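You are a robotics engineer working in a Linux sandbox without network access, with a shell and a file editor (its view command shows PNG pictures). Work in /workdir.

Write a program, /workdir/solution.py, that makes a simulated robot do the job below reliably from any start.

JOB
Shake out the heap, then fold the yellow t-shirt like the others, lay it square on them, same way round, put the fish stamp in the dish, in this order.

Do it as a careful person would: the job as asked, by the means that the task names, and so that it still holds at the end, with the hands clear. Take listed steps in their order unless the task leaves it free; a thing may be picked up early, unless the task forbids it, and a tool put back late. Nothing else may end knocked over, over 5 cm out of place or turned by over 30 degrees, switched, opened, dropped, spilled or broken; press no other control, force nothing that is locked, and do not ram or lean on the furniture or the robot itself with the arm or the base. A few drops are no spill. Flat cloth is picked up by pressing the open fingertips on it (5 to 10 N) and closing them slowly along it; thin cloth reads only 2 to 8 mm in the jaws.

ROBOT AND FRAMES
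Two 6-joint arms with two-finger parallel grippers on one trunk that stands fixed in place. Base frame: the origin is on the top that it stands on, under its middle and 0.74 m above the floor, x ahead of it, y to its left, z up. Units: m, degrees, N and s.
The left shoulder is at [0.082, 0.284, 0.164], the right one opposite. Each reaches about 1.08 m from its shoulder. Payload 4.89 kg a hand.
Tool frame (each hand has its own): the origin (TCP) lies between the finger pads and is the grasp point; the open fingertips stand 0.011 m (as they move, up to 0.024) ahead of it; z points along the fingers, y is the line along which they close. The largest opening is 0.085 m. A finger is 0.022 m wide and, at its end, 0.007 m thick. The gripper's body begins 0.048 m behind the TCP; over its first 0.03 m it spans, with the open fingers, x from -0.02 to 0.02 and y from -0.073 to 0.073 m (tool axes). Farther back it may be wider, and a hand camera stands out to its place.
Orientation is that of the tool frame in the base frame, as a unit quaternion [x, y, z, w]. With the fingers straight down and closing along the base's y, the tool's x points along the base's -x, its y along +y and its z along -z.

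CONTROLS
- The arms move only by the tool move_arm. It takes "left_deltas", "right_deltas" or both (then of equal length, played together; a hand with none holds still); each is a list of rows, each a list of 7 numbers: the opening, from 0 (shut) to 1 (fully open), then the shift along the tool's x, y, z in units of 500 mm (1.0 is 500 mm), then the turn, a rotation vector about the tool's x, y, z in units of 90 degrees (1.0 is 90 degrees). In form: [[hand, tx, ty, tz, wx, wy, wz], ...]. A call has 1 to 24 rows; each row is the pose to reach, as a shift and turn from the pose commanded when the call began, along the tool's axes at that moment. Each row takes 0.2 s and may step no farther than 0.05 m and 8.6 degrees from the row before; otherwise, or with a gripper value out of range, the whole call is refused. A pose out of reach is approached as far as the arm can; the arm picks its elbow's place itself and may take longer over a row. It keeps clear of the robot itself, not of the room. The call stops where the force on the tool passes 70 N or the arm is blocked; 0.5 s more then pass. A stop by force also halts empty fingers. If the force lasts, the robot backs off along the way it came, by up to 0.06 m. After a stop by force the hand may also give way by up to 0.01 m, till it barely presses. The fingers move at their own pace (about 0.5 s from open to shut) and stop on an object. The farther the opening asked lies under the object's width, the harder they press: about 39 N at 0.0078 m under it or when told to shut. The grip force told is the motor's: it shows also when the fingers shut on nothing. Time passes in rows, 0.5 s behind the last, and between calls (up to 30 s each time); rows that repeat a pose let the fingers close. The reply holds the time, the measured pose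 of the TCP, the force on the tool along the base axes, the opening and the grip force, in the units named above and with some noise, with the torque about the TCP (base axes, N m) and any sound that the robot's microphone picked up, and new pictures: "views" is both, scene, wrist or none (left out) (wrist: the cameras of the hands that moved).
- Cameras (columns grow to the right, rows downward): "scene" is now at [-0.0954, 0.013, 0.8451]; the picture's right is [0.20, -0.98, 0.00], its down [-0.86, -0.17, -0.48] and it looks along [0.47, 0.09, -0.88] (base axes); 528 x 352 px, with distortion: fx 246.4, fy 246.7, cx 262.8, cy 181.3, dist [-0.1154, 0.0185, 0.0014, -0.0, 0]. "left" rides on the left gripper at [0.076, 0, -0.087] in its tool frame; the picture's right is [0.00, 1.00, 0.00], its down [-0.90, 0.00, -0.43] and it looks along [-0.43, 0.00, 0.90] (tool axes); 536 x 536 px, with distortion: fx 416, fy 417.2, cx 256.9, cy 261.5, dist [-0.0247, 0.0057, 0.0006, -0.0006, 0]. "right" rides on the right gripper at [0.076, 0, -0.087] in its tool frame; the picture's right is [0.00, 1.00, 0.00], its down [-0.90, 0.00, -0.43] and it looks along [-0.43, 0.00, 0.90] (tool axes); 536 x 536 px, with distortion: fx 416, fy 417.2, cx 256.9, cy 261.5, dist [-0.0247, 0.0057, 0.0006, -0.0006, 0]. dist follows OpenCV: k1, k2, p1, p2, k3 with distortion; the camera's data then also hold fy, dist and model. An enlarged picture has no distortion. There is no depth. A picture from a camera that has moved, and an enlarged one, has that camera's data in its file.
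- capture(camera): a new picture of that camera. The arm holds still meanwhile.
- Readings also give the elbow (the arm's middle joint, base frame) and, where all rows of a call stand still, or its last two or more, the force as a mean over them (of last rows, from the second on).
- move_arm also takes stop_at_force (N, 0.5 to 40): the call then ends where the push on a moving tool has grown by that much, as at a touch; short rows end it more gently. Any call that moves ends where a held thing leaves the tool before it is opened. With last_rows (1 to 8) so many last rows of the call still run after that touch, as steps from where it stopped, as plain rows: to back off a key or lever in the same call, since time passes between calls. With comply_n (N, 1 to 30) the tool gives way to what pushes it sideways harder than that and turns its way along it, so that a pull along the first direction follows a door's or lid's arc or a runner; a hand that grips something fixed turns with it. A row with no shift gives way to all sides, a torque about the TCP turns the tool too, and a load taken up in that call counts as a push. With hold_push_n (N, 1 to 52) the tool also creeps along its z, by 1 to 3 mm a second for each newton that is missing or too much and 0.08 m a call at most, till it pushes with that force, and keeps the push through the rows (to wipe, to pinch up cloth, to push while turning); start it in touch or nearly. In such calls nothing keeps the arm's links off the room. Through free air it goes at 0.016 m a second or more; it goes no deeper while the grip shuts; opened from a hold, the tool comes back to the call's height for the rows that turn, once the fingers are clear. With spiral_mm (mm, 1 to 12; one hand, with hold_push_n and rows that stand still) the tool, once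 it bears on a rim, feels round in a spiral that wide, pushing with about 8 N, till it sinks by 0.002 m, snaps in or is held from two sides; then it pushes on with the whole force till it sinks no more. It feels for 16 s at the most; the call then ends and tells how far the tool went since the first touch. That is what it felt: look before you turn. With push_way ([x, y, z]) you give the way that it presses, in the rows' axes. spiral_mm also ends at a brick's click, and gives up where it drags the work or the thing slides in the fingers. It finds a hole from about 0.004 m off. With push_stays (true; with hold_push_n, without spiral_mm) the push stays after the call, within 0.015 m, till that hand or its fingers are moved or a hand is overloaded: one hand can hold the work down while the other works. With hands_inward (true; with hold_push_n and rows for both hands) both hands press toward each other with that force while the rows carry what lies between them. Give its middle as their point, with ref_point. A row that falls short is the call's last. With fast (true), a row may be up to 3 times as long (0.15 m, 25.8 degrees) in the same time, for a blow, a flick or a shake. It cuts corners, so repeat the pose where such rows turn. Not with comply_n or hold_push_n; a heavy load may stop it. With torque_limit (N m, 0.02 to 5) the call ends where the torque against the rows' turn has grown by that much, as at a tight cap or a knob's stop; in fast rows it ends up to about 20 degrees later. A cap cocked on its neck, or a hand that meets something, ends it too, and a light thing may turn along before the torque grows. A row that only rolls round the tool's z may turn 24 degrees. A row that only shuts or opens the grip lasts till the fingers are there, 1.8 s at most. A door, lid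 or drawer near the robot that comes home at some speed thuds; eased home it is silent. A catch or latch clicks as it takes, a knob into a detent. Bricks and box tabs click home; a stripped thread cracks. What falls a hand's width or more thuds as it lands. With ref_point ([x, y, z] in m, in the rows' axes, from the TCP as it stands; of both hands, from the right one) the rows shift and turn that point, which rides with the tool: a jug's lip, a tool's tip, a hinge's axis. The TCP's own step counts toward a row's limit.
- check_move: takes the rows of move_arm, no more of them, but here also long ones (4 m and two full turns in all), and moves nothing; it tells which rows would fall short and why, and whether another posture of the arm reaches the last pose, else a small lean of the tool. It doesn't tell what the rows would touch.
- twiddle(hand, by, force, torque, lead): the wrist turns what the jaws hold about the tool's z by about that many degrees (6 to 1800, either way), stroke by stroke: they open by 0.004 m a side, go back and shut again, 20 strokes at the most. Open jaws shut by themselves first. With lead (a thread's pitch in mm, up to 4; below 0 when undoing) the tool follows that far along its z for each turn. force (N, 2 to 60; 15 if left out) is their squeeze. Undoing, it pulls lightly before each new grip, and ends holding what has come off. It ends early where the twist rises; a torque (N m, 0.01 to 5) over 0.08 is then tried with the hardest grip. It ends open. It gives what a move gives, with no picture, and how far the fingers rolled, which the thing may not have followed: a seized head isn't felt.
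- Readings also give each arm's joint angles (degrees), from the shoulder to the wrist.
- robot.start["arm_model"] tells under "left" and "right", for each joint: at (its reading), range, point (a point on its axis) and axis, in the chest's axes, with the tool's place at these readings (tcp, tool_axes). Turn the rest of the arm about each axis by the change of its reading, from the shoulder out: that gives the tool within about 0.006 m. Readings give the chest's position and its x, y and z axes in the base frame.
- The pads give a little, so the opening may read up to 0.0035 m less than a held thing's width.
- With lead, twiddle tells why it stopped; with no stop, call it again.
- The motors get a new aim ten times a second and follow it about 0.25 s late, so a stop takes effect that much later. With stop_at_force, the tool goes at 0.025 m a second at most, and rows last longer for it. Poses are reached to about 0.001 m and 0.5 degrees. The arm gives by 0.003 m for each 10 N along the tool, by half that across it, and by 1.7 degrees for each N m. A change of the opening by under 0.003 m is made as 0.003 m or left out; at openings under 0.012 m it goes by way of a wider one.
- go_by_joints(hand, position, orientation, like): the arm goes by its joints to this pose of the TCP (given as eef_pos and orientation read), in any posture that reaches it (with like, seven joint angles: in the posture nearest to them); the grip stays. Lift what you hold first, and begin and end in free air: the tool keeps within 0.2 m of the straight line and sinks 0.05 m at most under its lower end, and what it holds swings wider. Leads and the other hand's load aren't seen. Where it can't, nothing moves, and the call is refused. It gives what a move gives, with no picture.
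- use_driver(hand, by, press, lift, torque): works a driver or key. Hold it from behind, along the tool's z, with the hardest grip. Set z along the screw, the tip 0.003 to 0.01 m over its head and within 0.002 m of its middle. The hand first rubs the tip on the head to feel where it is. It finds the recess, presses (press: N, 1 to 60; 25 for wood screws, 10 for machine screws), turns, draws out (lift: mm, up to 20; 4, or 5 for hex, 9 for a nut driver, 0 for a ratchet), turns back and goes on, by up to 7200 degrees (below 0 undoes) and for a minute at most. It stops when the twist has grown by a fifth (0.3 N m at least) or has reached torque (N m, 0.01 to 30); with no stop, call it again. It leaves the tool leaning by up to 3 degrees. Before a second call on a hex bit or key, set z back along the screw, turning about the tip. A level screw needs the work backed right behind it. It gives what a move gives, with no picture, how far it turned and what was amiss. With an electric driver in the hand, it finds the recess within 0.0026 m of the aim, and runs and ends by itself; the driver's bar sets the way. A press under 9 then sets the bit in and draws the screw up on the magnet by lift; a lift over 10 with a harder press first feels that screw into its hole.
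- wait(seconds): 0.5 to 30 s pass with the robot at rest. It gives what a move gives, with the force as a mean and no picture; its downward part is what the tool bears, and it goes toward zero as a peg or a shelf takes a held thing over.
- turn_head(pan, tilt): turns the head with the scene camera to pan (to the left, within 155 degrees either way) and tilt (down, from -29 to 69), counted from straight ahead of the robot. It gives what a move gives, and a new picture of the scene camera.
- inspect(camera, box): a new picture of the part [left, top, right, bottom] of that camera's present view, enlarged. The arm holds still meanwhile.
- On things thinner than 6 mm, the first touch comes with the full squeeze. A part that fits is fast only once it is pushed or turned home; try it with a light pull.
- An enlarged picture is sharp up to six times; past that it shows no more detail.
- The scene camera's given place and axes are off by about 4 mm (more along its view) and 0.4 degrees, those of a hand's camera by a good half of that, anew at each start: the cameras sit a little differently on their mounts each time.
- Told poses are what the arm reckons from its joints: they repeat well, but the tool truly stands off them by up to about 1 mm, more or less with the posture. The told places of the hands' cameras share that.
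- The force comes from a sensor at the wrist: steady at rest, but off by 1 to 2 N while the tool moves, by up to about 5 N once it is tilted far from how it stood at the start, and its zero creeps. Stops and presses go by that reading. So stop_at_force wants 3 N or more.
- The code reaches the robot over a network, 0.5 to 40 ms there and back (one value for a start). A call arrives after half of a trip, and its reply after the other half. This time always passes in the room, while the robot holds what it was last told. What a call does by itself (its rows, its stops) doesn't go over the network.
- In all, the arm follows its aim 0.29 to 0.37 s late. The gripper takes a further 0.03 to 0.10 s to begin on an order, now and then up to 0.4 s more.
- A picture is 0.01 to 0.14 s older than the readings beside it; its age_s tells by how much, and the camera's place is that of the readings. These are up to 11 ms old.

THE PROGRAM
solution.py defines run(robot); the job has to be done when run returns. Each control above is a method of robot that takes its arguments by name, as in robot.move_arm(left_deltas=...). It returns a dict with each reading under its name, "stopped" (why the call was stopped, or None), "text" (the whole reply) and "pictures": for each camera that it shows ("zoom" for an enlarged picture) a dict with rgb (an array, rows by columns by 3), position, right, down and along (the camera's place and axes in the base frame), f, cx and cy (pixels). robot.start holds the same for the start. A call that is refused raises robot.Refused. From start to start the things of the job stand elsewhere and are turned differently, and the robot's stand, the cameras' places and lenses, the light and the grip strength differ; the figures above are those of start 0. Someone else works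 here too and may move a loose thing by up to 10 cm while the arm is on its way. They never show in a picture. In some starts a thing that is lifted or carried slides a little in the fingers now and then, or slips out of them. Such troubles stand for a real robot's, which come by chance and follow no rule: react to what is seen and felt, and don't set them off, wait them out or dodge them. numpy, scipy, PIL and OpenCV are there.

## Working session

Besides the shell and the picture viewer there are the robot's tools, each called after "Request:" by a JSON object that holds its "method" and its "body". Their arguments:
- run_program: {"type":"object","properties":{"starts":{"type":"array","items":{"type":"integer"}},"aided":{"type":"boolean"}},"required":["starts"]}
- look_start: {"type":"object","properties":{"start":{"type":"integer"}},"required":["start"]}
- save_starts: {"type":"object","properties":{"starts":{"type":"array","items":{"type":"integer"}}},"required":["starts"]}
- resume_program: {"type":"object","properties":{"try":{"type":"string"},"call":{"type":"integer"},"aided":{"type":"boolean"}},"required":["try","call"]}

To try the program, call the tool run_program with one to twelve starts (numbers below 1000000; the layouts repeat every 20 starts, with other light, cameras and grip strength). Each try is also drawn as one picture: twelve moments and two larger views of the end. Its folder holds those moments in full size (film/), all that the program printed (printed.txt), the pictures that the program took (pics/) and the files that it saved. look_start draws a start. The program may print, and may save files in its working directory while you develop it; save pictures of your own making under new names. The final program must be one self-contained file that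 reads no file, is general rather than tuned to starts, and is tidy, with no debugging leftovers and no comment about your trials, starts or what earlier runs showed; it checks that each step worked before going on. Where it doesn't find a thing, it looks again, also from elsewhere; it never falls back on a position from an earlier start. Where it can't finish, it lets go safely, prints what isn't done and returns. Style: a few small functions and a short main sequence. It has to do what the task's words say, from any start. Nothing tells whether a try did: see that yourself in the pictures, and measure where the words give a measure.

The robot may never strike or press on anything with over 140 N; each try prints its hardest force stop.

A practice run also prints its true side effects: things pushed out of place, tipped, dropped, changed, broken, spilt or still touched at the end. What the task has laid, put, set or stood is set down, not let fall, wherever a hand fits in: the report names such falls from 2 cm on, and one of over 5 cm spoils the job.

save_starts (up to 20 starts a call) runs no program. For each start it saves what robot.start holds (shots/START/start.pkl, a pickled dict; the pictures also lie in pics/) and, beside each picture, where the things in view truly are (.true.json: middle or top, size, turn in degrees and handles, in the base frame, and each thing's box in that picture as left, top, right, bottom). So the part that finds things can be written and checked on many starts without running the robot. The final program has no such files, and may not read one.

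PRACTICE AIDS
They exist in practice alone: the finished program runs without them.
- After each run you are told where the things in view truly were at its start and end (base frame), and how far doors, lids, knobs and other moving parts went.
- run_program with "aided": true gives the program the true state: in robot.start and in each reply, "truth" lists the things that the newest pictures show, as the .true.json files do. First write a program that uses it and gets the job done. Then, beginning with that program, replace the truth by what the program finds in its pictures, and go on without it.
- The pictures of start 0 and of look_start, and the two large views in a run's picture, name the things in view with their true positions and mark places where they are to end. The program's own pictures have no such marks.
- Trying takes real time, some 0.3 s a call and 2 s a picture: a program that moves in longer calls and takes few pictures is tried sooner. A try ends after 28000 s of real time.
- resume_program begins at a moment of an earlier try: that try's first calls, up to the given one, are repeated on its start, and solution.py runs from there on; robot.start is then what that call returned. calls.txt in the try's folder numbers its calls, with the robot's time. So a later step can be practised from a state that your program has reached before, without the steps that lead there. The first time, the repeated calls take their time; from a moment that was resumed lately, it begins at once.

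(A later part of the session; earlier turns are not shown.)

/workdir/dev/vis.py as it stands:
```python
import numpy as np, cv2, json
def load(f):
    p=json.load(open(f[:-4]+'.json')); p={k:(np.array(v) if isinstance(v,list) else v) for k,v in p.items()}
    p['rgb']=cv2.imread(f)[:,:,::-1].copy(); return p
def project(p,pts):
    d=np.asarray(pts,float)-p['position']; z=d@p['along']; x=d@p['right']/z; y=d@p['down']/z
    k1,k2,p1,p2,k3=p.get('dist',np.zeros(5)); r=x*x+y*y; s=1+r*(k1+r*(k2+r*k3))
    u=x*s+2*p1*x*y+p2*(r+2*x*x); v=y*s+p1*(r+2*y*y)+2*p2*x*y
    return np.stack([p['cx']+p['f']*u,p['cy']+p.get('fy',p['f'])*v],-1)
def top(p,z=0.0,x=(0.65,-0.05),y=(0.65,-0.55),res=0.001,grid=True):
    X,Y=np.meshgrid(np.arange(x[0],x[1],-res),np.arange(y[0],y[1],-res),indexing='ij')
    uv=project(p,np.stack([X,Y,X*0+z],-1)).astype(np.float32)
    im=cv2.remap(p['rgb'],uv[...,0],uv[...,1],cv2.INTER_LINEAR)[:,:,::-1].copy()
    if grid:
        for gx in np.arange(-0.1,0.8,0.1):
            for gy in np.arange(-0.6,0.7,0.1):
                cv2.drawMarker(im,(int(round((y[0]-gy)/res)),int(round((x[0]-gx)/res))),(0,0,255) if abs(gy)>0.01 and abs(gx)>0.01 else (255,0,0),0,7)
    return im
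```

View /workdir/pics/m.png

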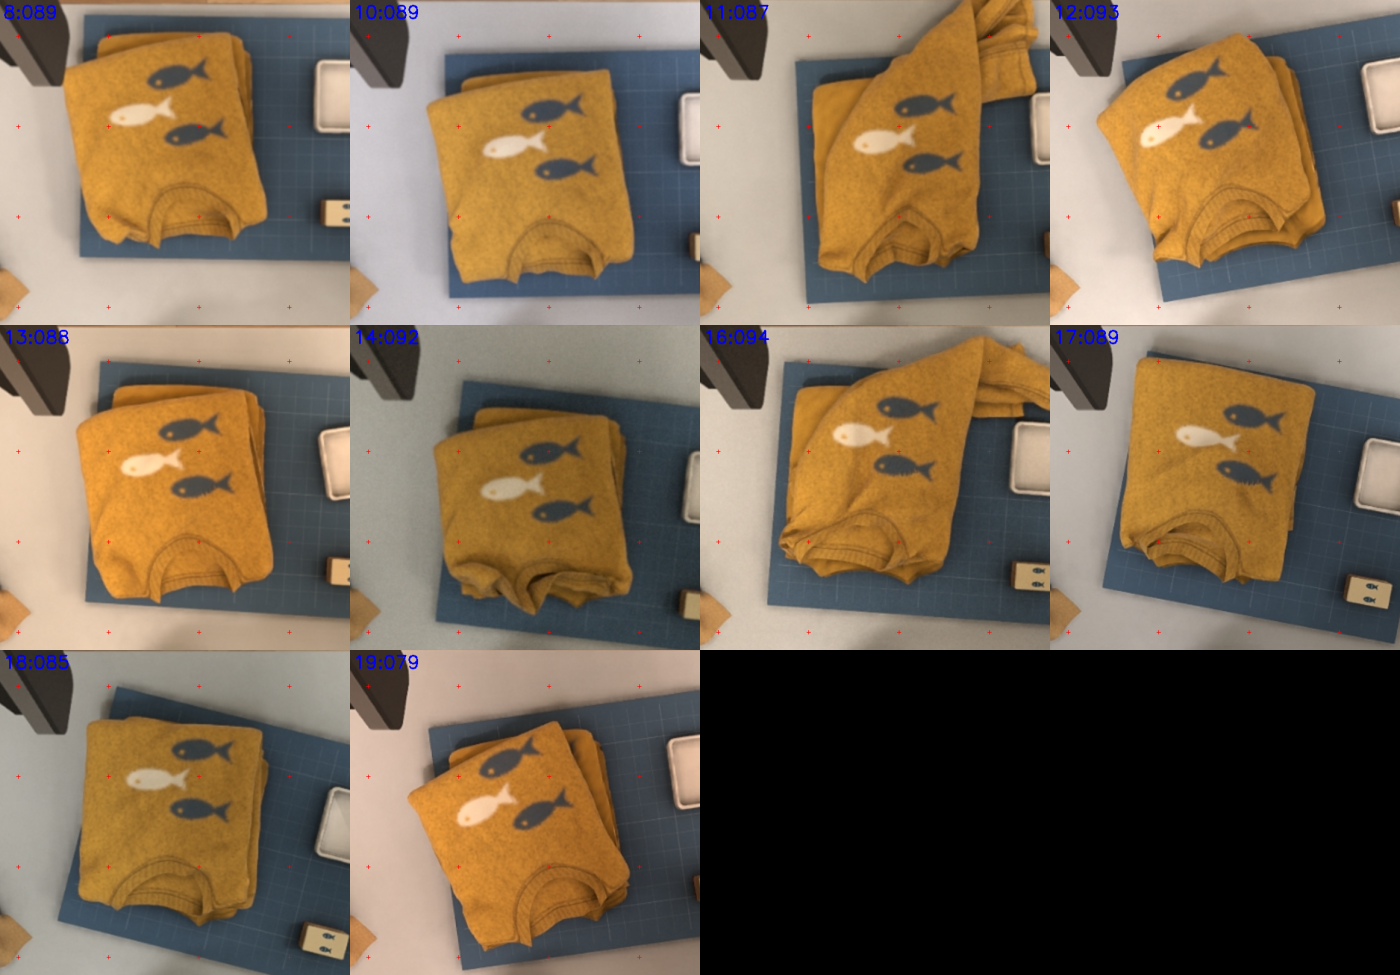

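```bash
cd /workdir; cat dev/sol_023.py
```

```text
"""Shake out the yellow t-shirt, fold it onto its pile and put the fish stamp in the dish."""
from contextlib import suppress

import cv2
import numpy as np
from scipy import ndimage
from scipy.spatial.transform import Rotation as Rot

HANDS = ("left", "right")
FINGER = 0.024      # shut fingertips ahead of the TCP
WRIST = 0.266       # wrist behind the fingertips
LAYER = 0.0008      # one layer of cloth in the jaws
CELL = 0.002        # cell size of the maps
GRID = np.stack(np.meshgrid(np.arange(0.05, 0.72, CELL), np.arange(-0.5, 0.66, CELL), indexing="ij"), -1)


class Failed(Exception):
    """A step did not work."""


def require(done, otherwise):
    if not done:
        raise Failed(otherwise)


# Geometry

def unit(v):
    return np.asarray(v, float) / np.linalg.norm(v)


def heading(v):
    return np.degrees(np.arctan2(v[1], v[0]))


def axes(v):
    """Rows: the direction of v and the direction to its left."""
    x, y = unit(v)
    return np.array([[x, y], [-y, x]])


def span(points, along):
    """Right and left edge of a shape, cut across at the given first coordinate."""
    cut = points[abs(points[:, 0] - along) < 0.004, 1]
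    return np.array([cut.min(), cut.max()]) if len(cut) else np.zeros(2)


def attitude(turn=0, trail=0, lean=0, spin=0):
    """Fingers down, spun about themselves, tipped to the left by lean and ahead by trail, then turned."""
    return Rot.from_euler("ZYX", [turn, -trail, lean], degrees=True) * Rot.from_euler("ZY", [spin, 180], degrees=True)


def pair(middle, z, width, turn=0, trail=0, leans=(0, 0), grip=None):
    """Both hands side by side, leaning toward each other, their jaws closing across the line between them."""
    half = Rot.from_euler("z", turn, degrees=True).apply([0, width / 2, 0])
    return {hand: ([*middle, z] + side * half, attitude(turn, ahead, -side * lean, -90 * side), grip)
            for hand, side, ahead, lean in zip(HANDS, (1, -1), np.broadcast_to(trail, 2), leans)}


def pair_at(left, right, z=0, **options):
    return pair((left + right) / 2, z, np.linalg.norm(left - right), heading(left - right) - 90, **options)


# Motion

class Arms:
    """Moves the hands through waypoints {hand: (fingertip, rotation, opening)}; None keeps a value."""

    def __init__(self, robot):
        self.robot, self.state = robot, robot.start
        self.base = {h: np.array(robot.start["arm_model"][h]["point"][0]) for h in HANDS}
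        self.pose = {h: (*self.measured(h), 1.0) for h in HANDS}

    def measured(self, hand):
        rot = Rot.from_quat(self.state[hand + "_orientation"])
        return self.state[hand + "_eef_pos"] + rot.apply([0, 0, FINGER]), rot

    def gap(self, hand):
        return self.state[hand + "_finger_gap"]

    def holds(self, hand, layers=1):
        return layers * LAYER <= self.gap(hand) < 0.016

    def apart(self):
        return np.linalg.norm(np.subtract(self.pose["left"][0], self.pose["right"][0]))

    def picture(self, hand):
        return self.robot.capture(camera=hand)["pictures"][hand]

    def track(self, hand, start, goal, count):
        """TCP poses along a leg. Near its own base the wrist leans out, to keep the elbow off the wall."""
        t = np.linspace(0, 1, count + 1)[:, None]
        tips = (1 - t) * start[0] + t * goal[0]
        middle = -40 if hand == "left" else 40
        ends = (Rot.concatenate([start[1], goal[1]]) * attitude(middle).inv()).as_euler("XYZ")
        rots = Rot.from_euler("XYZ", (1 - t) * ends[0] + t * ends[1]) * attitude(middle)
        wrists = tips - rots.apply([0, 0, WRIST]) - self.base[hand]
        radius = np.hypot(wrists[:, :1], wrists[:, 1:2])
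        lack = np.maximum(np.interp(wrists[:, 2:], [0.27, 0.41, 0.5], [0.285, 0.365, 0.39]) - radius, 0)
        rots = Rot.from_rotvec(np.cross([0, 0, 1], wrists) / radius * lack / WRIST) * rots
        return tips - rots.apply([0, 0, FINGER]), rots, (1 - t) * start[2] + t * goal[2]

    def go(self, *ways, step=0.045, **options):
        hands = [h for h in HANDS if any(h in way for way in ways)]
        legs = {h: [] for h in hands}
        for way in ways:
            goal = {h: [new if new is not None else old for new, old in zip(way.get(h, [None] * 3), self.pose[h])]
                    for h in hands}
            count = 1
            for h in hands:
                places, rots, _ = self.track(h, self.pose[h], goal[h], 30)
                pace = np.maximum(np.linalg.norm(np.diff(places, axis=0), axis=1) / step,
                                  np.degrees((rots[:-1].inv() * rots[1:]).magnitude()) / 8)
                count = max(count, int(np.ceil(30 * pace.max())))
            for h in hands:
                first = 1 if legs[h] else 0
                legs[h].append([part[first:] for part in self.track(h, self.pose[h], goal[h], count)])
                self.pose[h] = goal[h]
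        self.play({h: [join(parts) for join, parts in zip((np.vstack, Rot.concatenate, np.vstack), zip(*legs[h]))]
                   for h in hands}, options)

    def play(self, tracks, options):
        """Send the tracks as rows; fail where an arm is stopped or falls short."""
        length = len(next(iter(tracks.values()))[0]) - 1
        for first in range(0, length, 24):
            last = min(first + 24, length)
            rows = {}
            for hand, (places, rots, grips) in tracks.items():
                back, part = rots[first].inv(), slice(first + 1, last + 1)
                rows[hand + "_deltas"] = np.hstack([grips[part].clip(0, 1), back.apply(places[part] - places[first]) / 0.5,
                                                    (back * rots[part]).as_rotvec(degrees=True) / 90]).tolist()
            self.state = self.robot.move_arm(**rows, **options)
            short = any(np.linalg.norm(tracks[h][0][last] - self.state[h + "_eef_pos"]) > 0.012 for h in tracks)
            if short or self.state["stopped"]:
                self.pose.update({h: (*self.measured(h), tracks[h][2][first, 0]) for h in tracks})
                require("stop_at_force" in options, self.state["stopped"] or "a pose was out of reach")
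                return

    def shifted(self, shift=(0, 0, 0)):
        return {h: (tip + np.array(shift), None, None) for h, (tip, _, _) in self.pose.items()}


def check_hold(arms, layers=1):
    require(all(arms.holds(h, layers) for h in HANDS), "a hand does not hold the shirt")


def pinch(arms, spots, opening=0.45, clear=0.06, layers=1, sweep=0):
    """Press the open fingertips on the cloth and close them slowly along it.

    A hand that gets too little tries again, and one that soft cloth has stopped early squeezes again.
    With sweep 1 the front fingers stand still while the rear ones gather the edge; with -1 the other way round."""
    def way(z, grip, hands):
        ahead = dict(zip(HANDS, sweep * 0.0425 * max(grip - 0.18, 0) * np.array([1, -1])))
        return {h: (tip + rot.apply([0, ahead[h], 0]) * [1, 1, 0] + [0, 0, z + 0.009 * abs(rot.apply([1, 0, 0])[2])], rot, grip)
                for h, (tip, rot, _) in spots.items() if h in hands}
    empty = HANDS
    for wide in np.minimum(opening + np.array([0, 0.12, 0.24]), 1):
        arms.go(way(clear, wide, empty), way(0.02, wide, empty))
        with suppress(Failed):
            arms.go(way(0.008, wide, empty),
                    *[way(-0.001 - 0.012 * grip ** 2.5, grip, empty) for grip in (wide, wide, *np.linspace(wide, 0.18, 5), 0)])
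        weak = [h for h in empty if arms.holds(h) and arms.state[h + "_grasp_force"] < 10]
        if weak:
            arms.go(way(0.001, 0.04, weak))
            arms.go(way(0.003, 0, weak))
        empty = [h for h in empty if not arms.holds(h, layers)]
        if not empty:
            return
        arms.go(way(0.003, 0.3, empty))
    raise Failed("the cloth does not come into the fingers")


def let_go(arms, brush=(0, 0)):
    """Open the hands and rise; the fingertips swing out by brush, to lay the pinched edge down."""
    def way(part, rise):
        shift = np.array([*brush, 0]) * part
        swing = Rot.from_rotvec(np.cross(shift, [0, 0, 1.25 / WRIST]))
        return {h: (tip + shift + [0, 0, rise], swing * rot, 0.35) for h, (tip, rot, _) in arms.pose.items()}
    arms.go(way(0.15, 0.004), way(0.25, 0.012), way(0.5, 0.02), way(0.75, 0.024), way(1, 0.028), way(0.4, 0.075))


# Vision

def pixels(picture, points):
    ray = points - picture["position"]
    x, y = (ray @ picture[axis] / (ray @ picture["along"]) for axis in ("right", "down"))
    k1, k2 = picture["dist"][:2]
    r = x * x + y * y
    bend = 1 + k1 * r + k2 * r * r
    return np.float32(picture["cx"] + picture["f"] * x * bend), np.float32(picture["cy"] + picture["fy"] * y * bend)


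def warmth(rgb):
    """How yellow each pixel is: the table reads 0, the board -0.2, wood 0.25 and the shirts over 0.55."""
    smooth = cv2.GaussianBlur(np.float32(rgb), (0, 0), 0.8) + 4
    value = np.log(smooth[..., 1] / smooth[..., 2])
    grey = value[(value > 0.02) & (value < 0.22)]
    return value - (np.median(grey) if len(grey) else 0.1)


def patches(mask):
    """The patches of a map, holes filled, as arrays of points, the largest first."""
    labels = ndimage.label(ndimage.binary_opening(mask))[0]
    large = np.flatnonzero(np.bincount(labels[labels > 0]) > 100)
    return sorted((GRID[ndimage.binary_fill_holes(labels == k)] for k in large), key=len, reverse=True)


def warmth_map(picture, z):
    """The picture's warmth, drawn on the level plane at height z."""
    return cv2.remap(warmth(picture["rgb"]), *pixels(picture, np.insert(GRID, 2, z, axis=2)), cv2.INTER_LINEAR)


def survey(arms, hand, z=0.0):
    """Raise both hands clear and map the warmth at height z: by the right camera the table, by the left the board."""
    way = {"left": ([0.36, 0.38, 0.40], attitude(trail=-18), 1), "right": ([0.42, -0.1, 0.47], attitude(trail=-17), 1)}
    if any(np.linalg.norm(arms.pose[h][0] - np.array(way[h][0])) > 0.001 for h in HANDS):
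        arms.go(way, way)
    return warmth_map(arms.picture(hand), z)


def find_cloth(arms, hand, z=0.0):
    """Points of the largest yellow thing in view, and of the print on it."""
    yellow = survey(arms, hand, z) > 0.42
    found = patches(yellow)
    require(found and len(found[0]) * CELL ** 2 > 0.01, "no yellow cloth is in view")
    cells = tuple(np.rint((found[0] - GRID[0, 0]) / CELL).astype(int).T)
    return found[0], found[0][~yellow[cells]]


def hull(points, tolerance=0.002):
    return np.float64(cv2.approxPolyDP(cv2.convexHull(np.float32(points)), tolerance, True)[:, 0])


def farthest_tips(cloth):
    tips = hull(cloth)
    apart = np.linalg.norm(tips[:, None] - tips, axis=2)
    return tips[list(np.unravel_index(apart.argmax(), apart.shape))]


def neighbouring_tips(cloth):
    """The ends of the side that is most nearly as long as a hem or a side seam."""
    tips = hull(cloth, 0.02)
    return min(zip(tips, np.roll(tips, 1, axis=0)), key=lambda ends: abs(np.linalg.norm(ends[0] - ends[1]) - 0.32))


def find_hem(cloth):
    """Two points near the ends of the hem, a straight edge between two square corners, or None."""
    corners, best = hull(cloth, 0.012), (0.02, None)
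    for a, b in zip(corners, np.roll(corners, 1, axis=0)):
        if np.linalg.norm(b - a) < 0.15:
            continue
        frame = axes([b[1] - a[1], a[0] - b[0]])
        local = (cloth - a) @ frame.T
        sides = np.array([span(local, depth) for depth in (0.025, 0.05, 0.08, 0.11)])
        across = np.linspace(sides[0, 0] + 0.015, sides[0, 1] - 0.015, 12)
        depth = np.array([span(local[:, ::-1], v)[0] for v in across])
        line = np.polyval(np.polyfit(across, depth, 1), across)
        widths = sides[:, 1] - sides[:, 0]
        flaw = max(np.ptp(depth - line), np.ptp(widths) / 2, np.ptp(sides.mean(1)) / 2)
        if 0.27 < widths[0] < 0.35 and flaw < best[0]:
            best = flaw, a + np.c_[line, across][[0, -1]] @ frame
    return best[1]


def print_faces_robot(arms, middle):
    """Whether the head camera sees the print on the shirt that hangs over the given place."""
    scene = arms.robot.turn_head(pan=0, tilt=55)["pictures"]["scene"]
    u, v = pixels(scene, np.array([[middle[0], middle[1] + y, z] for y in (-0.22, 0.22) for z in (-0.05, 0.45)]))
    box = [int(u.min()), max(int(v.min()), 0), int(u.max()), int(v.max())]
    yellow = warmth(arms.robot.inspect(camera="scene", box=box)["pictures"]["zoom"]["rgb"]) > 0.42
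    shirt = ndimage.binary_fill_holes(ndimage.binary_opening(yellow, iterations=2))
    return (shirt & ~yellow).sum() > 0.008 * shirt.sum()


# The shirt

def shake(arms):
    up, down = arms.shifted((0, 0, 0.07)), arms.shifted()
    arms.go(*[up, up, down, down] * 2, step=0.14, fast=True)
    check_hold(arms)


def left_first(points):
    return sorted(points, key=lambda point: -point @ [0.42, 0.9])


def spread(arms, tips, edge, border):
    """Take the cloth by two tips, stretch and shake it, and draw it in over the table's edge."""
    left, right = left_first(tips)
    inward, apart, y = 0.02 * unit(right - left), np.linalg.norm(right - left) - 0.04, border - 0.26
    pinch(arms, pair_at(left + inward, right - inward), clear=0.12)
    arms.go(arms.shifted((0, 0, 0.15)), pair((edge - 0.06, y), 0.36, apart - 0.01))
    for wider, step in ((max(0.42, apart), 0.045), (0.535, 0.0025)):
        if not arms.state["stopped"]:
            arms.go(pair((edge - 0.06, y), 0.36, wider), step=step, stop_at_force=3)
    check_hold(arms)
    width = arms.apart() - 0.02
    arms.go(pair((edge - 0.02, y), 0.36, width))
    shake(arms)
    arms.go(pair((edge + 0.07, y), 0.31, width), pair((edge + 0.05, y), 0.125, width),
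            pair((edge - 0.08, y), 0.037, width, trail=-20), pair((edge - 0.44 + width / 4, y), 0.02, width, trail=-30))
    let_go(arms)


def lay_flat(arms, hem, edge, border):
    """Hang the shirt from its hem, shake it and lay it print down along the table, the hem toward the board."""
    left, right = left_first(hem)
    pinch(arms, pair_at(left, right))
    width, x, end = np.linalg.norm(left - right) - 0.003, edge - 0.222, border - 0.05
    arms.go(pair((edge - 0.14, -0.08), 0.23, width), pair((edge - 0.15, -0.07), 0.45, width))
    shake(arms)
    way = -1 if print_faces_robot(arms, (edge - 0.15, -0.07)) else 1

    def along(behind, z, trail):
        return pair((x, end - behind), z, width, 90 * way, -way * trail * np.array([1, 0.7])[::way], (-trail / 4, 0)[::way])
    arms.go(pair((edge - 0.13, -0.08), 0.45, width, 45 * way, -25 * way), along(0.32, 0.45, 50), along(0.46, 0.435, 60),
            along(0.40, 0.375, 60), along(0.22, 0.185, 45), along(0.065, 0.038, 25), along(0.03, 0.02, 14), along(0, 0.006, 8))
    check_hold(arms)
    let_go(arms)


def shirt_frame(cloth, half=None):
    """The middle of the collar end, axes from there to the other end, and the cloth in them.

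    The middle line runs through the collar and at half from the near edge; without half, midway between both edges."""
    origin = np.mean([cloth[np.argmax(cloth @ [slant, -1])] for slant in (-0.25, 0.25)], axis=0)
    y = cloth[:, 1].max() - 0.05
    near, far = span(cloth[:, ::-1], y)
    if half is None:
        half, origin[0] = (far - near) / 2, span(cloth[:, ::-1], origin[1] + 0.045).mean()
    frame = axes([near + half, y] - origin)
    return origin, frame, (cloth - origin) @ frame.T


def check_shape(arms, length, width, z):
    """The shirt on the table, which has to lie print down at the given size."""
    cloth, fish = find_cloth(arms, "right", z)
    local = shirt_frame(cloth)[2]
    end = local[:, 0].max()
    widths = [np.ptp(span(local, at)) for at in (end - 0.14, end - 0.03)] + [np.ptp(local[:, 1])] * (width < 0.2)
    print("NOTE", np.round([end, *widths], 3))
    require(len(fish) < 50 and abs(end - length) < 0.02 and abs(np.array(widths) - width).max() < 0.028,
            "the shirt does not lie straight")
    return cloth


def fold_over(arms, spots, goals, opening, brush, sweep=0):
    """Pinch two spots and carry them over in an arc to their goals."""
    pinch(arms, spots, opening, sweep=sweep)

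    def way(done, rise):
        return {h: (a + done * (b - a) + [0, 0, rise * np.linalg.norm(b - a) / 2], first * (first.inv() * last) ** done, None)
                for h, (a, first, _), (b, last, _) in zip(HANDS, spots.values(), goals.values())}
    arms.go(way(0.18, 0.55), way(0.5, 0.85), way(0.82, 0.55), way(1, 0), step=0.03)
    check_hold(arms)
    let_go(arms, brush)


def fold_side(arms, cloth, side, half, edge):
    """Fold hem corner and sleeve over: the far ones (side 1) or the near ones (side -1)."""
    origin, frame, _ = shirt_frame(cloth, half)
    frame[1] *= -side
    local = (cloth[cloth[:, 0] < edge] - origin) @ frame.T
    outer = span(local, local[:, 0].max() - 0.04)[1]
    corner = [span(local[:, ::-1], outer - 0.015)[1] - 0.017, outer - 0.007]
    top = local[local[:, 0] < 0.18]
    sleeve = top[np.argmax(top @ [-0.3, 1])] + [0.004, -0.01]
    spots = np.array([corner, sleeve])
    goals = np.c_[spots[:, 0], [0.198, 0.208] - spots[:, 1]]
    leans = (5, 10 * side - 10)
    fold_over(arms, pair_at(*(origin + spots @ frame), leans=leans),
              pair_at(*(origin + goals @ frame), 0.012, trail=side * 25, leans=leans), 0.35, -SIDE_BRUSH * frame[1])


def fold_in_half(arms, cloth):
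    """Bring the hem up to just under the shoulders."""
    origin, frame, local = shirt_frame(cloth)
    across = span(local, local[:, 0].max() - 0.03) + [0.018, -0.018]
    spots = np.c_[[span(local[:, ::-1], v)[1] - 0.014 for v in across], across]
    goals = np.c_[[0.058, 0.058], across - across.mean()]
    fold_over(arms, pair_at(*(origin + spots @ frame), trail=3, leans=(8, 18)),
              pair_at(*(origin + goals @ frame), 0.022, trail=(-5, -20), leans=(22, -8)), 0.5, -HEM_BRUSH * frame[0], sweep=-1)


def find_pile(arms):
    """The middle of the top shirt's folded end, and axes that lead from its collar to that end."""
    cloth, fish = find_cloth(arms, "left", 0.04)
    require(len(fish) > 50, "no print shows on the pile")
    box = cv2.boxPoints(cv2.minAreaRect(np.float32(cloth)))
    axis = max(box[1] - box[0], box[2] - box[1], key=np.linalg.norm)
    frame = axes(axis * np.sign((fish.mean(0) - box.mean(0)) @ axis))
    local = cloth @ frame.T
    end = local[:, 0].max()
    return np.array([end, span(local, end - 0.1).mean()]) @ frame, frame


def on_pile(pile, near, z, trail, width):
    """Both hands over the pile, the given way from its folded end toward its collar."""
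    end, frame = pile
    return pair(end - near * frame[0], z, width, heading(frame[0]), trail, (13, 12 + trail / 5))


def stack(arms, cloth, pile):
    """Lift the folded shirt by its shoulders and hem together and turn it over onto the pile, the folded end first."""
    origin, frame, local = shirt_frame(cloth)
    across = span(local, 0.05) + [0.02, -0.02]
    bite = 0.048
    pinch(arms, pair_at(*(origin + [bite, v] @ frame for v in across), trail=-8, leans=(20, -8)), bite / 0.085 + 0.04, layers=6, sweep=1)
    width, hang = np.ptp(across), local[:, 0].max() - bite - 0.008
    arms.go(arms.shifted((*frame[0] * 0.01, 0.05)))
    print("NOTE lift", round(bite, 3), arms.gap("left"), arms.gap("right"))
    arms.go(pair(origin + 0.2 * frame[0], 0.23, width, -80, -8, (20, 0)),
            pair((0.45, 0.1), 0.3, width, -45, 0, (15, 10)), on_pile(pile, -0.025, hang + 0.09, 25, width))
    check_hold(arms)
    arms.go(on_pile(pile, -0.02, hang + 0.055, 25, width), on_pile(pile, hang / 2, hang / 2 + 0.065, 0, width),
            on_pile(pile, 0.218 - bite, 0.07, -31, width), step=0.025)
    check_hold(arms)
    print("NOTE end", arms.gap("left"), arms.gap("right"))
    let_go(arms, -TOP_BRUSH * pile[1][0])


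def pat_down(arms, pile):
    end, frame = pile
    for near in (0.12, 0.085, 0.05, 0.018):
        arms.go(*[{"left": ([*(end - near * frame[0]), z], attitude(heading(frame[0]), -20), 0.75)}
                  for z in (0.11, 0.07, 0.066, 0.066, 0.11, 0.11)])


def find_room(arms):
    """The table's far edge (x) and the board's near border (y)."""
    board = patches(survey(arms, "left", 0.009) < -0.1)
    require(board, "the board is not in view")
    floor = (survey(arms, "right") > 0.14)[:, 100:300].mean(1) > 0.9
    return GRID[floor.argmax(), 0, 0], board[0][:, 1].min()


def shake_out(arms, edge, border):
    """Spread the cloth until its hem shows, then lay it flat."""
    for choose in [farthest_tips, neighbouring_tips] * 5:
        cloth = find_cloth(arms, "right")[0]
        hem = find_hem(cloth)
        if hem is not None and hem[:, 0].max() < edge - 0.005:
            return lay_flat(arms, hem, edge, border)
        spread(arms, choose(cloth[(cloth[:, 0] < edge) & (cloth[:, 1] < border - 0.01)]), edge, border)
    raise Failed("the hem does not show")


def put_back(arms, edge, border):
    """Lay what the hands still carry on the free table, and let go."""
    height = arms.pose["left"][0][2]
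    if height > 0.05 and any(arms.holds(h) for h in HANDS):
        width, y = min(arms.apart(), 0.4), border - 0.26
        arms.go(arms.shifted((0, 0, max(0.25 - height, 0))), pair((edge - 0.12, y), 0.42, width),
                pair((edge - 0.3, y), 0.02, width, trail=-30))
    let_go(arms)


def fold_shirt(arms):
    edge, border = find_room(arms)
    for _ in range(ROUNDS):
        try:
            shake_out(arms, edge, border)
            fold_side(arms, check_shape(arms, 0.438, 0.32, 0), 1, 0.16, edge)
            fold_side(arms, check_shape(arms, 0.436, 0.252, 0.005), -1, 0.16, edge)
            fold_in_half(arms, check_shape(arms, 0.436, 0.188, 0.005))
            cloth, pile = check_shape(arms, 0.23, 0.19, 0.015), find_pile(arms)
            stack(arms, cloth, pile)
            find_pile(arms)
            pat_down(arms, pile)
            find_pile(arms)
            return
        except Failed as why:
            print(f"Starting the shirt again: {why}.")
            put_back(arms, edge, border)
    raise Failed("the shirt is not folded")


# The stamp

def find_box(mask, size):
    """Middle and heading of the patch that has the given length and width, or None."""
    best = (0.014, None)
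    for patch in patches(mask):
        box = cv2.boxPoints(cv2.minAreaRect(np.float32(patch)))
        sides = sorted((box[1] - box[0], box[2] - box[1]), key=np.linalg.norm, reverse=True)
        flaw = abs(np.linalg.norm(sides, axis=1) - size).max()
        if flaw < best[0] and len(patch) * CELL ** 2 > 0.5 * np.prod(size):
            best = flaw, (box.mean(0), heading(sides[0]))
    return best[1]


def find_stamp(picture):
    warm = warmth_map(picture, 0.03)
    shirts = ndimage.binary_fill_holes(ndimage.binary_closing(warm > 0.5, iterations=10))
    found = (find_box(ndimage.binary_closing(warm > level, iterations=2) & ~ndimage.binary_dilation(shirts, iterations=2), (0.05, 0.033))
             for level in (0.15, 0.1, 0.2, 0.05))
    return next(filter(None, found), None)


def find_dish(picture):
    return find_box(warmth_map(picture, 0.023) > -0.05, (0.084, 0.069))


def find_stamp_and_dish(arms):
    for x, y in ((0.37, 0.2), (0.32, 0.14), (0.44, 0.16), (0.37, 0.27)):
        way = {"left": ([x, y, 0.27], attitude(trail=-22), 1)}
        arms.go(way, way)
        picture = arms.picture("left")
        found = find_stamp(picture), find_dish(picture)
        if all(found):
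            return found
    raise Failed("the stamp or the dish is not in view")


def move_stamp(arms, stamp, dish, by_ends):
    """Take the stamp by its sides or its ends, carry it low and set it down lengthwise in the dish."""
    width = 0.05 if by_ends else 0.03

    def over(box, z, gap=None):
        turn = (box[1] + 90 * by_ends + 115) % 180 - 115
        return {"left": (np.array([*box[0], z]), attitude(turn, -34), gap and gap / 0.085)}
    arms.go(*[over(stamp, 0.08, width + 0.02)] * 2)
    seen = find_stamp(arms.picture("left"))
    require(seen and np.linalg.norm(seen[0] - stamp[0]) < 0.015, "the stamp has been moved")
    arms.go(over(seen, 0.08), over(seen, 0.052))
    arms.go(over(seen, 0.019), stop_at_force=5)
    require(not arms.state["stopped"], "the fingers met something beside the stamp")
    arms.go(over(seen, 0.019, 0))
    require(abs(arms.gap("left") - width) < 0.008, "the stamp is not in the hand")
    arms.go(over(seen, 0.048), over(seen, 0.048), over(dish, 0.048), step=0.03)
    arms.go(over(dish, 0.016), step=0.003, stop_at_force=3)
    arms.go({"left": (None, None, (width + 0.009) / 0.085)})
    arms.go(over(dish, 0.1))


def put_stamp(arms):
    for attempt in range(8):
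        stamp, dish = find_stamp_and_dish(arms)
        if np.linalg.norm(stamp[0] - dish[0]) < 0.012:
            return
        try:
            move_stamp(arms, stamp, dish, by_ends=attempt % 4 > 1)
        except Failed as why:
            print(f"Trying the stamp again: {why}.")
            wider = min(arms.gap("left") / 0.085 + 0.12, 1)
            arms.go({"left": (None, None, wider)}, {"left": (arms.pose["left"][0] + [0, 0, 0.06], None, None)})
    raise Failed("the stamp does not stay in the dish")


SIDE_BRUSH, HEM_BRUSH, TOP_BRUSH, ROUNDS = 0.025, 0.045, 0.048, 1


def run(robot):
    arms = Arms(robot)
    fold_shirt(arms)
    put_stamp(arms)
```

```bash
cd /workdir; diff dev/sol_023.py dev/sol.py; cat dev/mk.sh dev/dbg.py dev/var.py dev/ed.py dev/dr.sh; ls dev runs
```

```text
158c158
<         arms.go(way(clear, wide, empty), way(0.02, wide, empty))
---
>         arms.go(way(clear, wide, empty), way(min(clear, 0.02), wide, empty))
347,350c347,348
< def fold_over(arms, spots, goals, opening, brush, sweep=0):
<     """Pinch two spots and carry them over in an arc to their goals."""
<     pinch(arms, spots, opening, sweep=sweep)
< 
---
> def fold_over(arms, goals):
>     """Carry what the hands have pinched over to the goals, in an arc."""
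353c351
<                 for h, (a, first, _), (b, last, _) in zip(HANDS, spots.values(), goals.values())}
---
>                 for h, (a, first, _), (b, last, _) in zip(HANDS, arms.pose.values(), goals.values())}
356d353
<     let_go(arms, brush)
359c356
< def fold_side(arms, cloth, side, half, edge):
---
> def fold_side(arms, cloth, side, edge):
361c358
<     origin, frame, _ = shirt_frame(cloth, half)
---
>     origin, frame, _ = shirt_frame(cloth, 0.16)
367,368c364
<     sleeve = top[np.argmax(top @ [-0.3, 1])] + [0.004, -0.01]
<     spots = np.array([corner, sleeve])
---
>     spots = np.array([corner, top[np.argmax(top @ [-0.3, 1])] + [0.004, -0.01]])
371,372c367,369
<     fold_over(arms, pair_at(*(origin + spots @ frame), leans=leans),
<               pair_at(*(origin + goals @ frame), 0.012, trail=side * 25, leans=leans), 0.35, -SIDE_BRUSH * frame[1])
---
>     pinch(arms, pair_at(*(origin + spots @ frame), leans=leans), 0.35)
>     fold_over(arms, pair_at(*(origin + goals @ frame), 0.012, trail=side * 25, leans=leans))
>     let_go(arms)
376c373
<     """Bring the hem up to just under the shoulders."""
---
>     """Bring the hem up to just under the shoulders, and take those into the fingers too."""
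378,382c375,383
<     across = span(local, local[:, 0].max() - 0.03) + [0.018, -0.018]
<     spots = np.c_[[span(local[:, ::-1], v)[1] - 0.014 for v in across], across]
<     goals = np.c_[[0.058, 0.058], across - across.mean()]
<     fold_over(arms, pair_at(*(origin + spots @ frame), trail=3, leans=(8, 18)),
<               pair_at(*(origin + goals @ frame), 0.022, trail=(-5, -20), leans=(22, -8)), 0.5, -HEM_BRUSH * frame[0], sweep=-1)
---
>     across = span(local, local[:, 0].max() - 0.03) + [0.016, -0.016]
>     spots = np.c_[[span(local[:, ::-1], v)[1] - 0.009 for v in across], across]
> 
>     def below_collar(way, z, grip=None):
>         return pair(origin + way * frame[0], z, np.ptp(across), heading(-frame[0]), -8, (20, -8), grip)
>     pinch(arms, pair_at(*(origin + spots @ frame), trail=3, leans=(8, 18)), sweep=-1)
>     fold_over(arms, below_collar(BITE, 0.015))
>     arms.go(below_collar(BITE / 2 + 0.003, 0.012, (BITE - 0.003) / 0.085), step=0.005)
>     pinch(arms, below_collar(BITE - 0.006, 0), (BITE - 0.003) / 0.085, clear=0.012, layers=5, sweep=1)
403,416c404,410
< def stack(arms, cloth, pile):
<     """Lift the folded shirt by its shoulders and hem together and turn it over onto the pile, the folded end first."""
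<     origin, frame, local = shirt_frame(cloth)
<     across = span(local, 0.05) + [0.02, -0.02]
<     bite = 0.048
<     pinch(arms, pair_at(*(origin + [bite, v] @ frame for v in across), trail=-8, leans=(20, -8)), bite / 0.085 + 0.04, layers=6, sweep=1)
<     width, hang = np.ptp(across), local[:, 0].max() - bite - 0.008
<     arms.go(arms.shifted((*frame[0] * 0.01, 0.05)))
<     print("NOTE lift", round(bite, 3), arms.gap("left"), arms.gap("right"))
<     arms.go(pair(origin + 0.2 * frame[0], 0.23, width, -80, -8, (20, 0)),
<             pair((0.45, 0.1), 0.3, width, -45, 0, (15, 10)), on_pile(pile, -0.025, hang + 0.09, 25, width))
<     check_hold(arms)
<     arms.go(on_pile(pile, -0.02, hang + 0.055, 25, width), on_pile(pile, hang / 2, hang / 2 + 0.065, 0, width),
<             on_pile(pile, 0.218 - bite, 0.07, -31, width), step=0.025)
---
> def stack(arms, pile):
>     """Lift the folded shirt and turn it over onto the pile, the folded end first."""
>     width, middle = arms.apart(), np.mean([arms.pose[h][0][:2] for h in HANDS], axis=0)
>     arms.go(arms.shifted((0, 0.01, 0.05)), pair(middle + [0, 0.15], 0.23, width, -80, -8, (20, 0)))
>     print("NOTE lift", arms.gap("left"), arms.gap("right"))
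>     arms.robot.capture(camera="scene"), arms.picture("right")
>     arms.go(pair((0.45, 0.1), 0.3, width, -45, 0, (15, 10)), on_pile(pile, -0.025, 0.26, 25, width))
417a412,413
>     arms.go(on_pile(pile, -0.02, 0.225, 25, width), on_pile(pile, 0.083, 0.15, 0, width),
>             on_pile(pile, 0.165, 0.07, -31, width), step=0.025)
419c415
<     let_go(arms, -TOP_BRUSH * pile[1][0])
---
>     let_go(arms, -0.048 * pile[1][0])
422a419
>     """Stroke the collar out, then pat the shirt flat."""
423a421,424
> 
>     def way(near, z):
>         return {"left": ([*(end - near * frame[0]), z], attitude(heading(frame[0]), -20), 0.75)}
>     arms.go(way(0.15, 0.12), way(0.165, 0.083), way(0.195, 0.076), way(0.23, 0.072), way(0.23, 0.11))
425,426c426
<         arms.go(*[{"left": ([*(end - near * frame[0]), z], attitude(heading(frame[0]), -20), 0.75)}
<                   for z in (0.11, 0.07, 0.066, 0.066, 0.11, 0.11)])
---
>         arms.go(*[way(near, z) for z in (0.11, 0.07, 0.066, 0.066, 0.11, 0.11)])
463,464c463,465
<             fold_side(arms, check_shape(arms, 0.438, 0.32, 0), 1, 0.16, edge)
<             fold_side(arms, check_shape(arms, 0.436, 0.252, 0.005), -1, 0.16, edge)
---
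>             fold_side(arms, check_shape(arms, 0.438, 0.32, 0), 1, edge)
>             fold_side(arms, check_shape(arms, 0.436, 0.252, 0.005), -1, edge)
>             pile = find_pile(arms)
466,467c467
<             cloth, pile = check_shape(arms, 0.23, 0.19, 0.015), find_pile(arms)
<             stack(arms, cloth, pile)
---
>             stack(arms, pile)
550c550
< SIDE_BRUSH, HEM_BRUSH, TOP_BRUSH, ROUNDS = 0.025, 0.045, 0.048, 1
---
> BITE, ROUNDS = 0.06, 1
cd /workdir; cat dev/sol.py dev/dbg.py dev/var.py > solution.py

# ---- development only
import time, builtins, traceback
T0=time.time(); LOG=open("log.txt","w"); CUR={}
def log(*a): builtins.print(*a,file=LOG,flush=True)
KEYS=np.array([[0.5925, 0.368, 0.356], [0.5849, 0.3002, 0.3402], [0.539, 0.1542, 0.3299], [0.5659, 0.2053, 0.2687], [0.63, 0.4463, 0.2833], [0.5842, 0.4032, 0.3228], [0.5423, 0.1434, 0.3475], [0.6403, 0.1749, 0.2736], [0.6218, 0.3712, 0.2891], [0.529, 0.1879, 0.2899], [0.5383, 0.2965, 0.2851], [0.4969, 0.2593, 0.3627], [0.6328, 0.3057, 0.3308], [0.6107, 0.3185, 0.3215], [0.4802, 0.2905, 0.3116], [0.5863, 0.3525, 0.3269], [0.5221, 0.2037, 0.372], [0.5274, 0.1904, 0.3638], [0.6138, 0.2161, 0.3083], [0.6173, 0.3657, 0.3213]])
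class Spy:
    def __init__(s,r):
        s.r=r; s.start=dict(r.start); s.Refused=r.Refused; s.n=0
        s.start.setdefault("arm_model",{h:{"point":[[0.06,y,0]]} for h,y in zip(HANDS,(0.42,-0.42))})
    def __getattr__(s,k):
        def f(**kw):
            o=getattr(s.r,k)(**kw); s.n+=1
            names=[x.name for x in traceback.extract_stack() if x.name in globals() and x.name not in("run","fold_shirt","main")]
            t=[t for t in o.get("truth",[]) if t["name"]=="yellow t-shirt"]
            odd=[l for l in o["text"].split("\n") if l and not l.startswith(("left_","right_","chest","head","clock")) and "joints allow" not in l] if k=="move_arm" else []
            log(s.n,"/".join(names),k if k!="move_arm" else "",f"t{o.get('clock')} r{time.time()-T0:.0f}",
                *[f"|{o[h+'_eef_pos']} F{o[h+'_force']} g{o[h+'_finger_gap']*1e3:.1f}/{o[h+'_grasp_force']:.0f}" for h in HANDS if h+"_eef_pos" in o],
                *([f"TRUE {t[0]['own_corners']} {t[0]['neck']} {t[0]['lies_open']} {t[0]['top_z']}"] if t else []),*(["!!",o.get("stopped"),odd] if odd or o.get("stopped") else []))
            return o
        return f
main=run
def run(robot):
    d=np.linalg.norm(KEYS-robot.start.get("left_eef_pos",[0,0,0]),axis=1); v=int(d.argmin()) if d.min()<0.004 else -1
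    P=vary(v); globals().update(P); log("VAR",v,{k:x for k,x in P.items() if not callable(x)})
    try: main(Spy(robot))
    except Exception: log("!! EXC",traceback.format_exc()[-700:])
def print(*a):
    log(*(a if a[0].startswith("NOTE") else ("NOTE !",*a)))
def vary(v):
    return {"BITE":[0.052,0.06,0.068][v%3],"put_stamp":lambda a:0}
import sys
class Ed:
    def __init__(s,f='/workdir/dev/sol.py'): s.f=f; s.s=open(f).read()
    def __call__(s,a,b):
        assert a in s.s,a
        s.s=s.s.replace(a,b); open(s.f,'w').write(s.s)
    def cut(s,a,b,new):
        i=s.s.index(a); j=s.s.index(b,i) if b else len(s.s); s.s=s.s[:i]+new+s.s[j:]; open(s.f,'w').write(s.s)
cd /workdir; for a in "8 0" "3 0" "3 1" "2 1"; do echo -n "== $a: "; python3 dev/d7.py $a | awk 'NF>4' | cut -d' ' -f1,2,5- | tr '\n' ';'; echo; done
dev:
c1.py
c2.py
c3.py
c4.py
d6.py
d7.py
d8.py
d9.py
d9h.py
dbg.py
dr.sh
dry.py
e1.py
e2.py
e3.py
e4.py
e5.py
e6.py
e7.py
ed.py
f1.py
g1.py
g2.py
g3.py
g4.py
kin.py
lg.py
lib.py
mk.sh
mos.py
show.py
sol.py
sol_014.py
sol_019.py
sol_023.py
sol_tuck.py
st.py
v1.py
var.py
vis.py
w1.py
w2.py
w3.py
w4.py

runs:
002_start0
003_start0
004_start0
004_start1
004_start2
004_start3
005_start0
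005_start1
005_start10
005_start11
005_start2
005_start3
005_start4
005_start5
005_start6
005_start7
005_start8
005_start9
006_start0
006_start1
006_start2
006_start3
006_start4
006_start5
006_start6
006_start7
006_start8
006_start9
007_start0
007_start1
007_start2
007_start3
007_start4
007_start6
007_start7
007_start9
008_start12
008_start13
008_start14
008_start15
008_start16
008_start17
008_start18
008_start19
008_start22
008_start23
008_start27
008_start28
009_start0
009_start1
009_start10
009_start11
009_start2
009_start3
009_start4
009_start5
009_start6
009_start7
009_start8
009_start9
010_start0
010_start1
010_start2
010_start3
010_start4
010_start5
010_start6
010_start7
011_start0
011_start1
011_start2
011_start3
011_start4
011_start5
011_start6
011_start7
012_start0
012_start1
012_start10
012_start11
012_start12
012_start14
012_start17
012_start18
012_start2
012_start3
012_start8
012_start9
013_start0
013_start14
013_start3
013_start8
014_start0
014_start1
014_start2
014_start3
014_start4
014_start5
014_start6
014_start7
015_start0
016_start0
017_start10
017_start11
017_start12
017_start13
017_start14
017_start15
017_start16
017_start17
017_start18
017_start19
017_start8
017_start9
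018_start0
019_start10
019_start11
019_start12
019_start13
019_start14
019_start15
019_start16
019_start17
019_start18
019_start19
019_start8
019_start9
020_start10
021_start10
022_start100
022_start101
022_start102
022_start103
022_start104
022_start105
022_start106
022_start107
022_start108
022_start109
022_start110
022_start111
023_start0
023_start1
023_start10
023_start11
023_start2
023_start3
023_start4
023_start5
023_start6
023_start7
023_start8
023_start9
024_start10
024_start11
024_start12
024_start13
024_start14
024_start15
024_start16
024_start17
024_start18
024_start19
024_start8
024_start9
```

```bash
cd /workdir; cat dev/show.py; python3 dev/show.py 024 'l2,l3' 6 300; ls runs/024_start8/pics
```

```text
"""show.py RUN 'r2,r3,l-1' cols width [starts]"""
from vis import *; from mos import mosaic; import glob,sys,re
ims=[]
for d in sorted(glob.glob(f'/workdir/runs/{sys.argv[1]}*'),key=lambda d:(d[14:17],int(re.search(r'start(\d+)',d)[1]))):
    k=re.search(r'start(\d+)',d)[1]
    if len(sys.argv)>5 and k not in sys.argv[5].split(','): continue
    for w in sys.argv[2].split(','):
        fs=[f for f in sorted(glob.glob(d+'/pics/*_'+{'r':'right','l':'left','z':'zoom','s':'scene'}[w[0].lower()]+'.png')) if '/000_' not in f]
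        try: fs=eval('fs[%s]'%w[1:])
        except IndexError: continue
        for f in ([fs] if isinstance(fs,str) else fs):
            im=top(load(f),x=(0.66,0.12),y=(0.2,-0.38),res=0.001) if w[0]=='r' else top(load(f),z=0.06,x=(0.54,0.18),y=(0.62,0.233),res=0.000667) if w[0]=='l' else cv2.imread(f)
            cv2.putText(im,k+':'+f.split('/')[-1][:3],(5,30),0,1,(255,0,0),2); ims.append(im)
mosaic(ims,'/workdir/pics/m.png',int(sys.argv[3]),int(sys.argv[4]))
000_left.json
000_left.png
000_right.json
000_right.png
000_scene.json
000_scene.png
002_left.json
002_left.png
003_right.json
003_right.png
004_right.json
004_right.png
023_right.json
023_right.png
033_scene.json
033_scene.png
034_zoom.json
034_zoom.png
041_right.json
041_right.png
052_right.json
052_right.png
062_left.json
062_left.png
063_right.json
063_right.png
074_scene.json
074_scene.png
075_right.json
075_right.png
081_left.json
081_left.png
089_left.json
089_left.png
```

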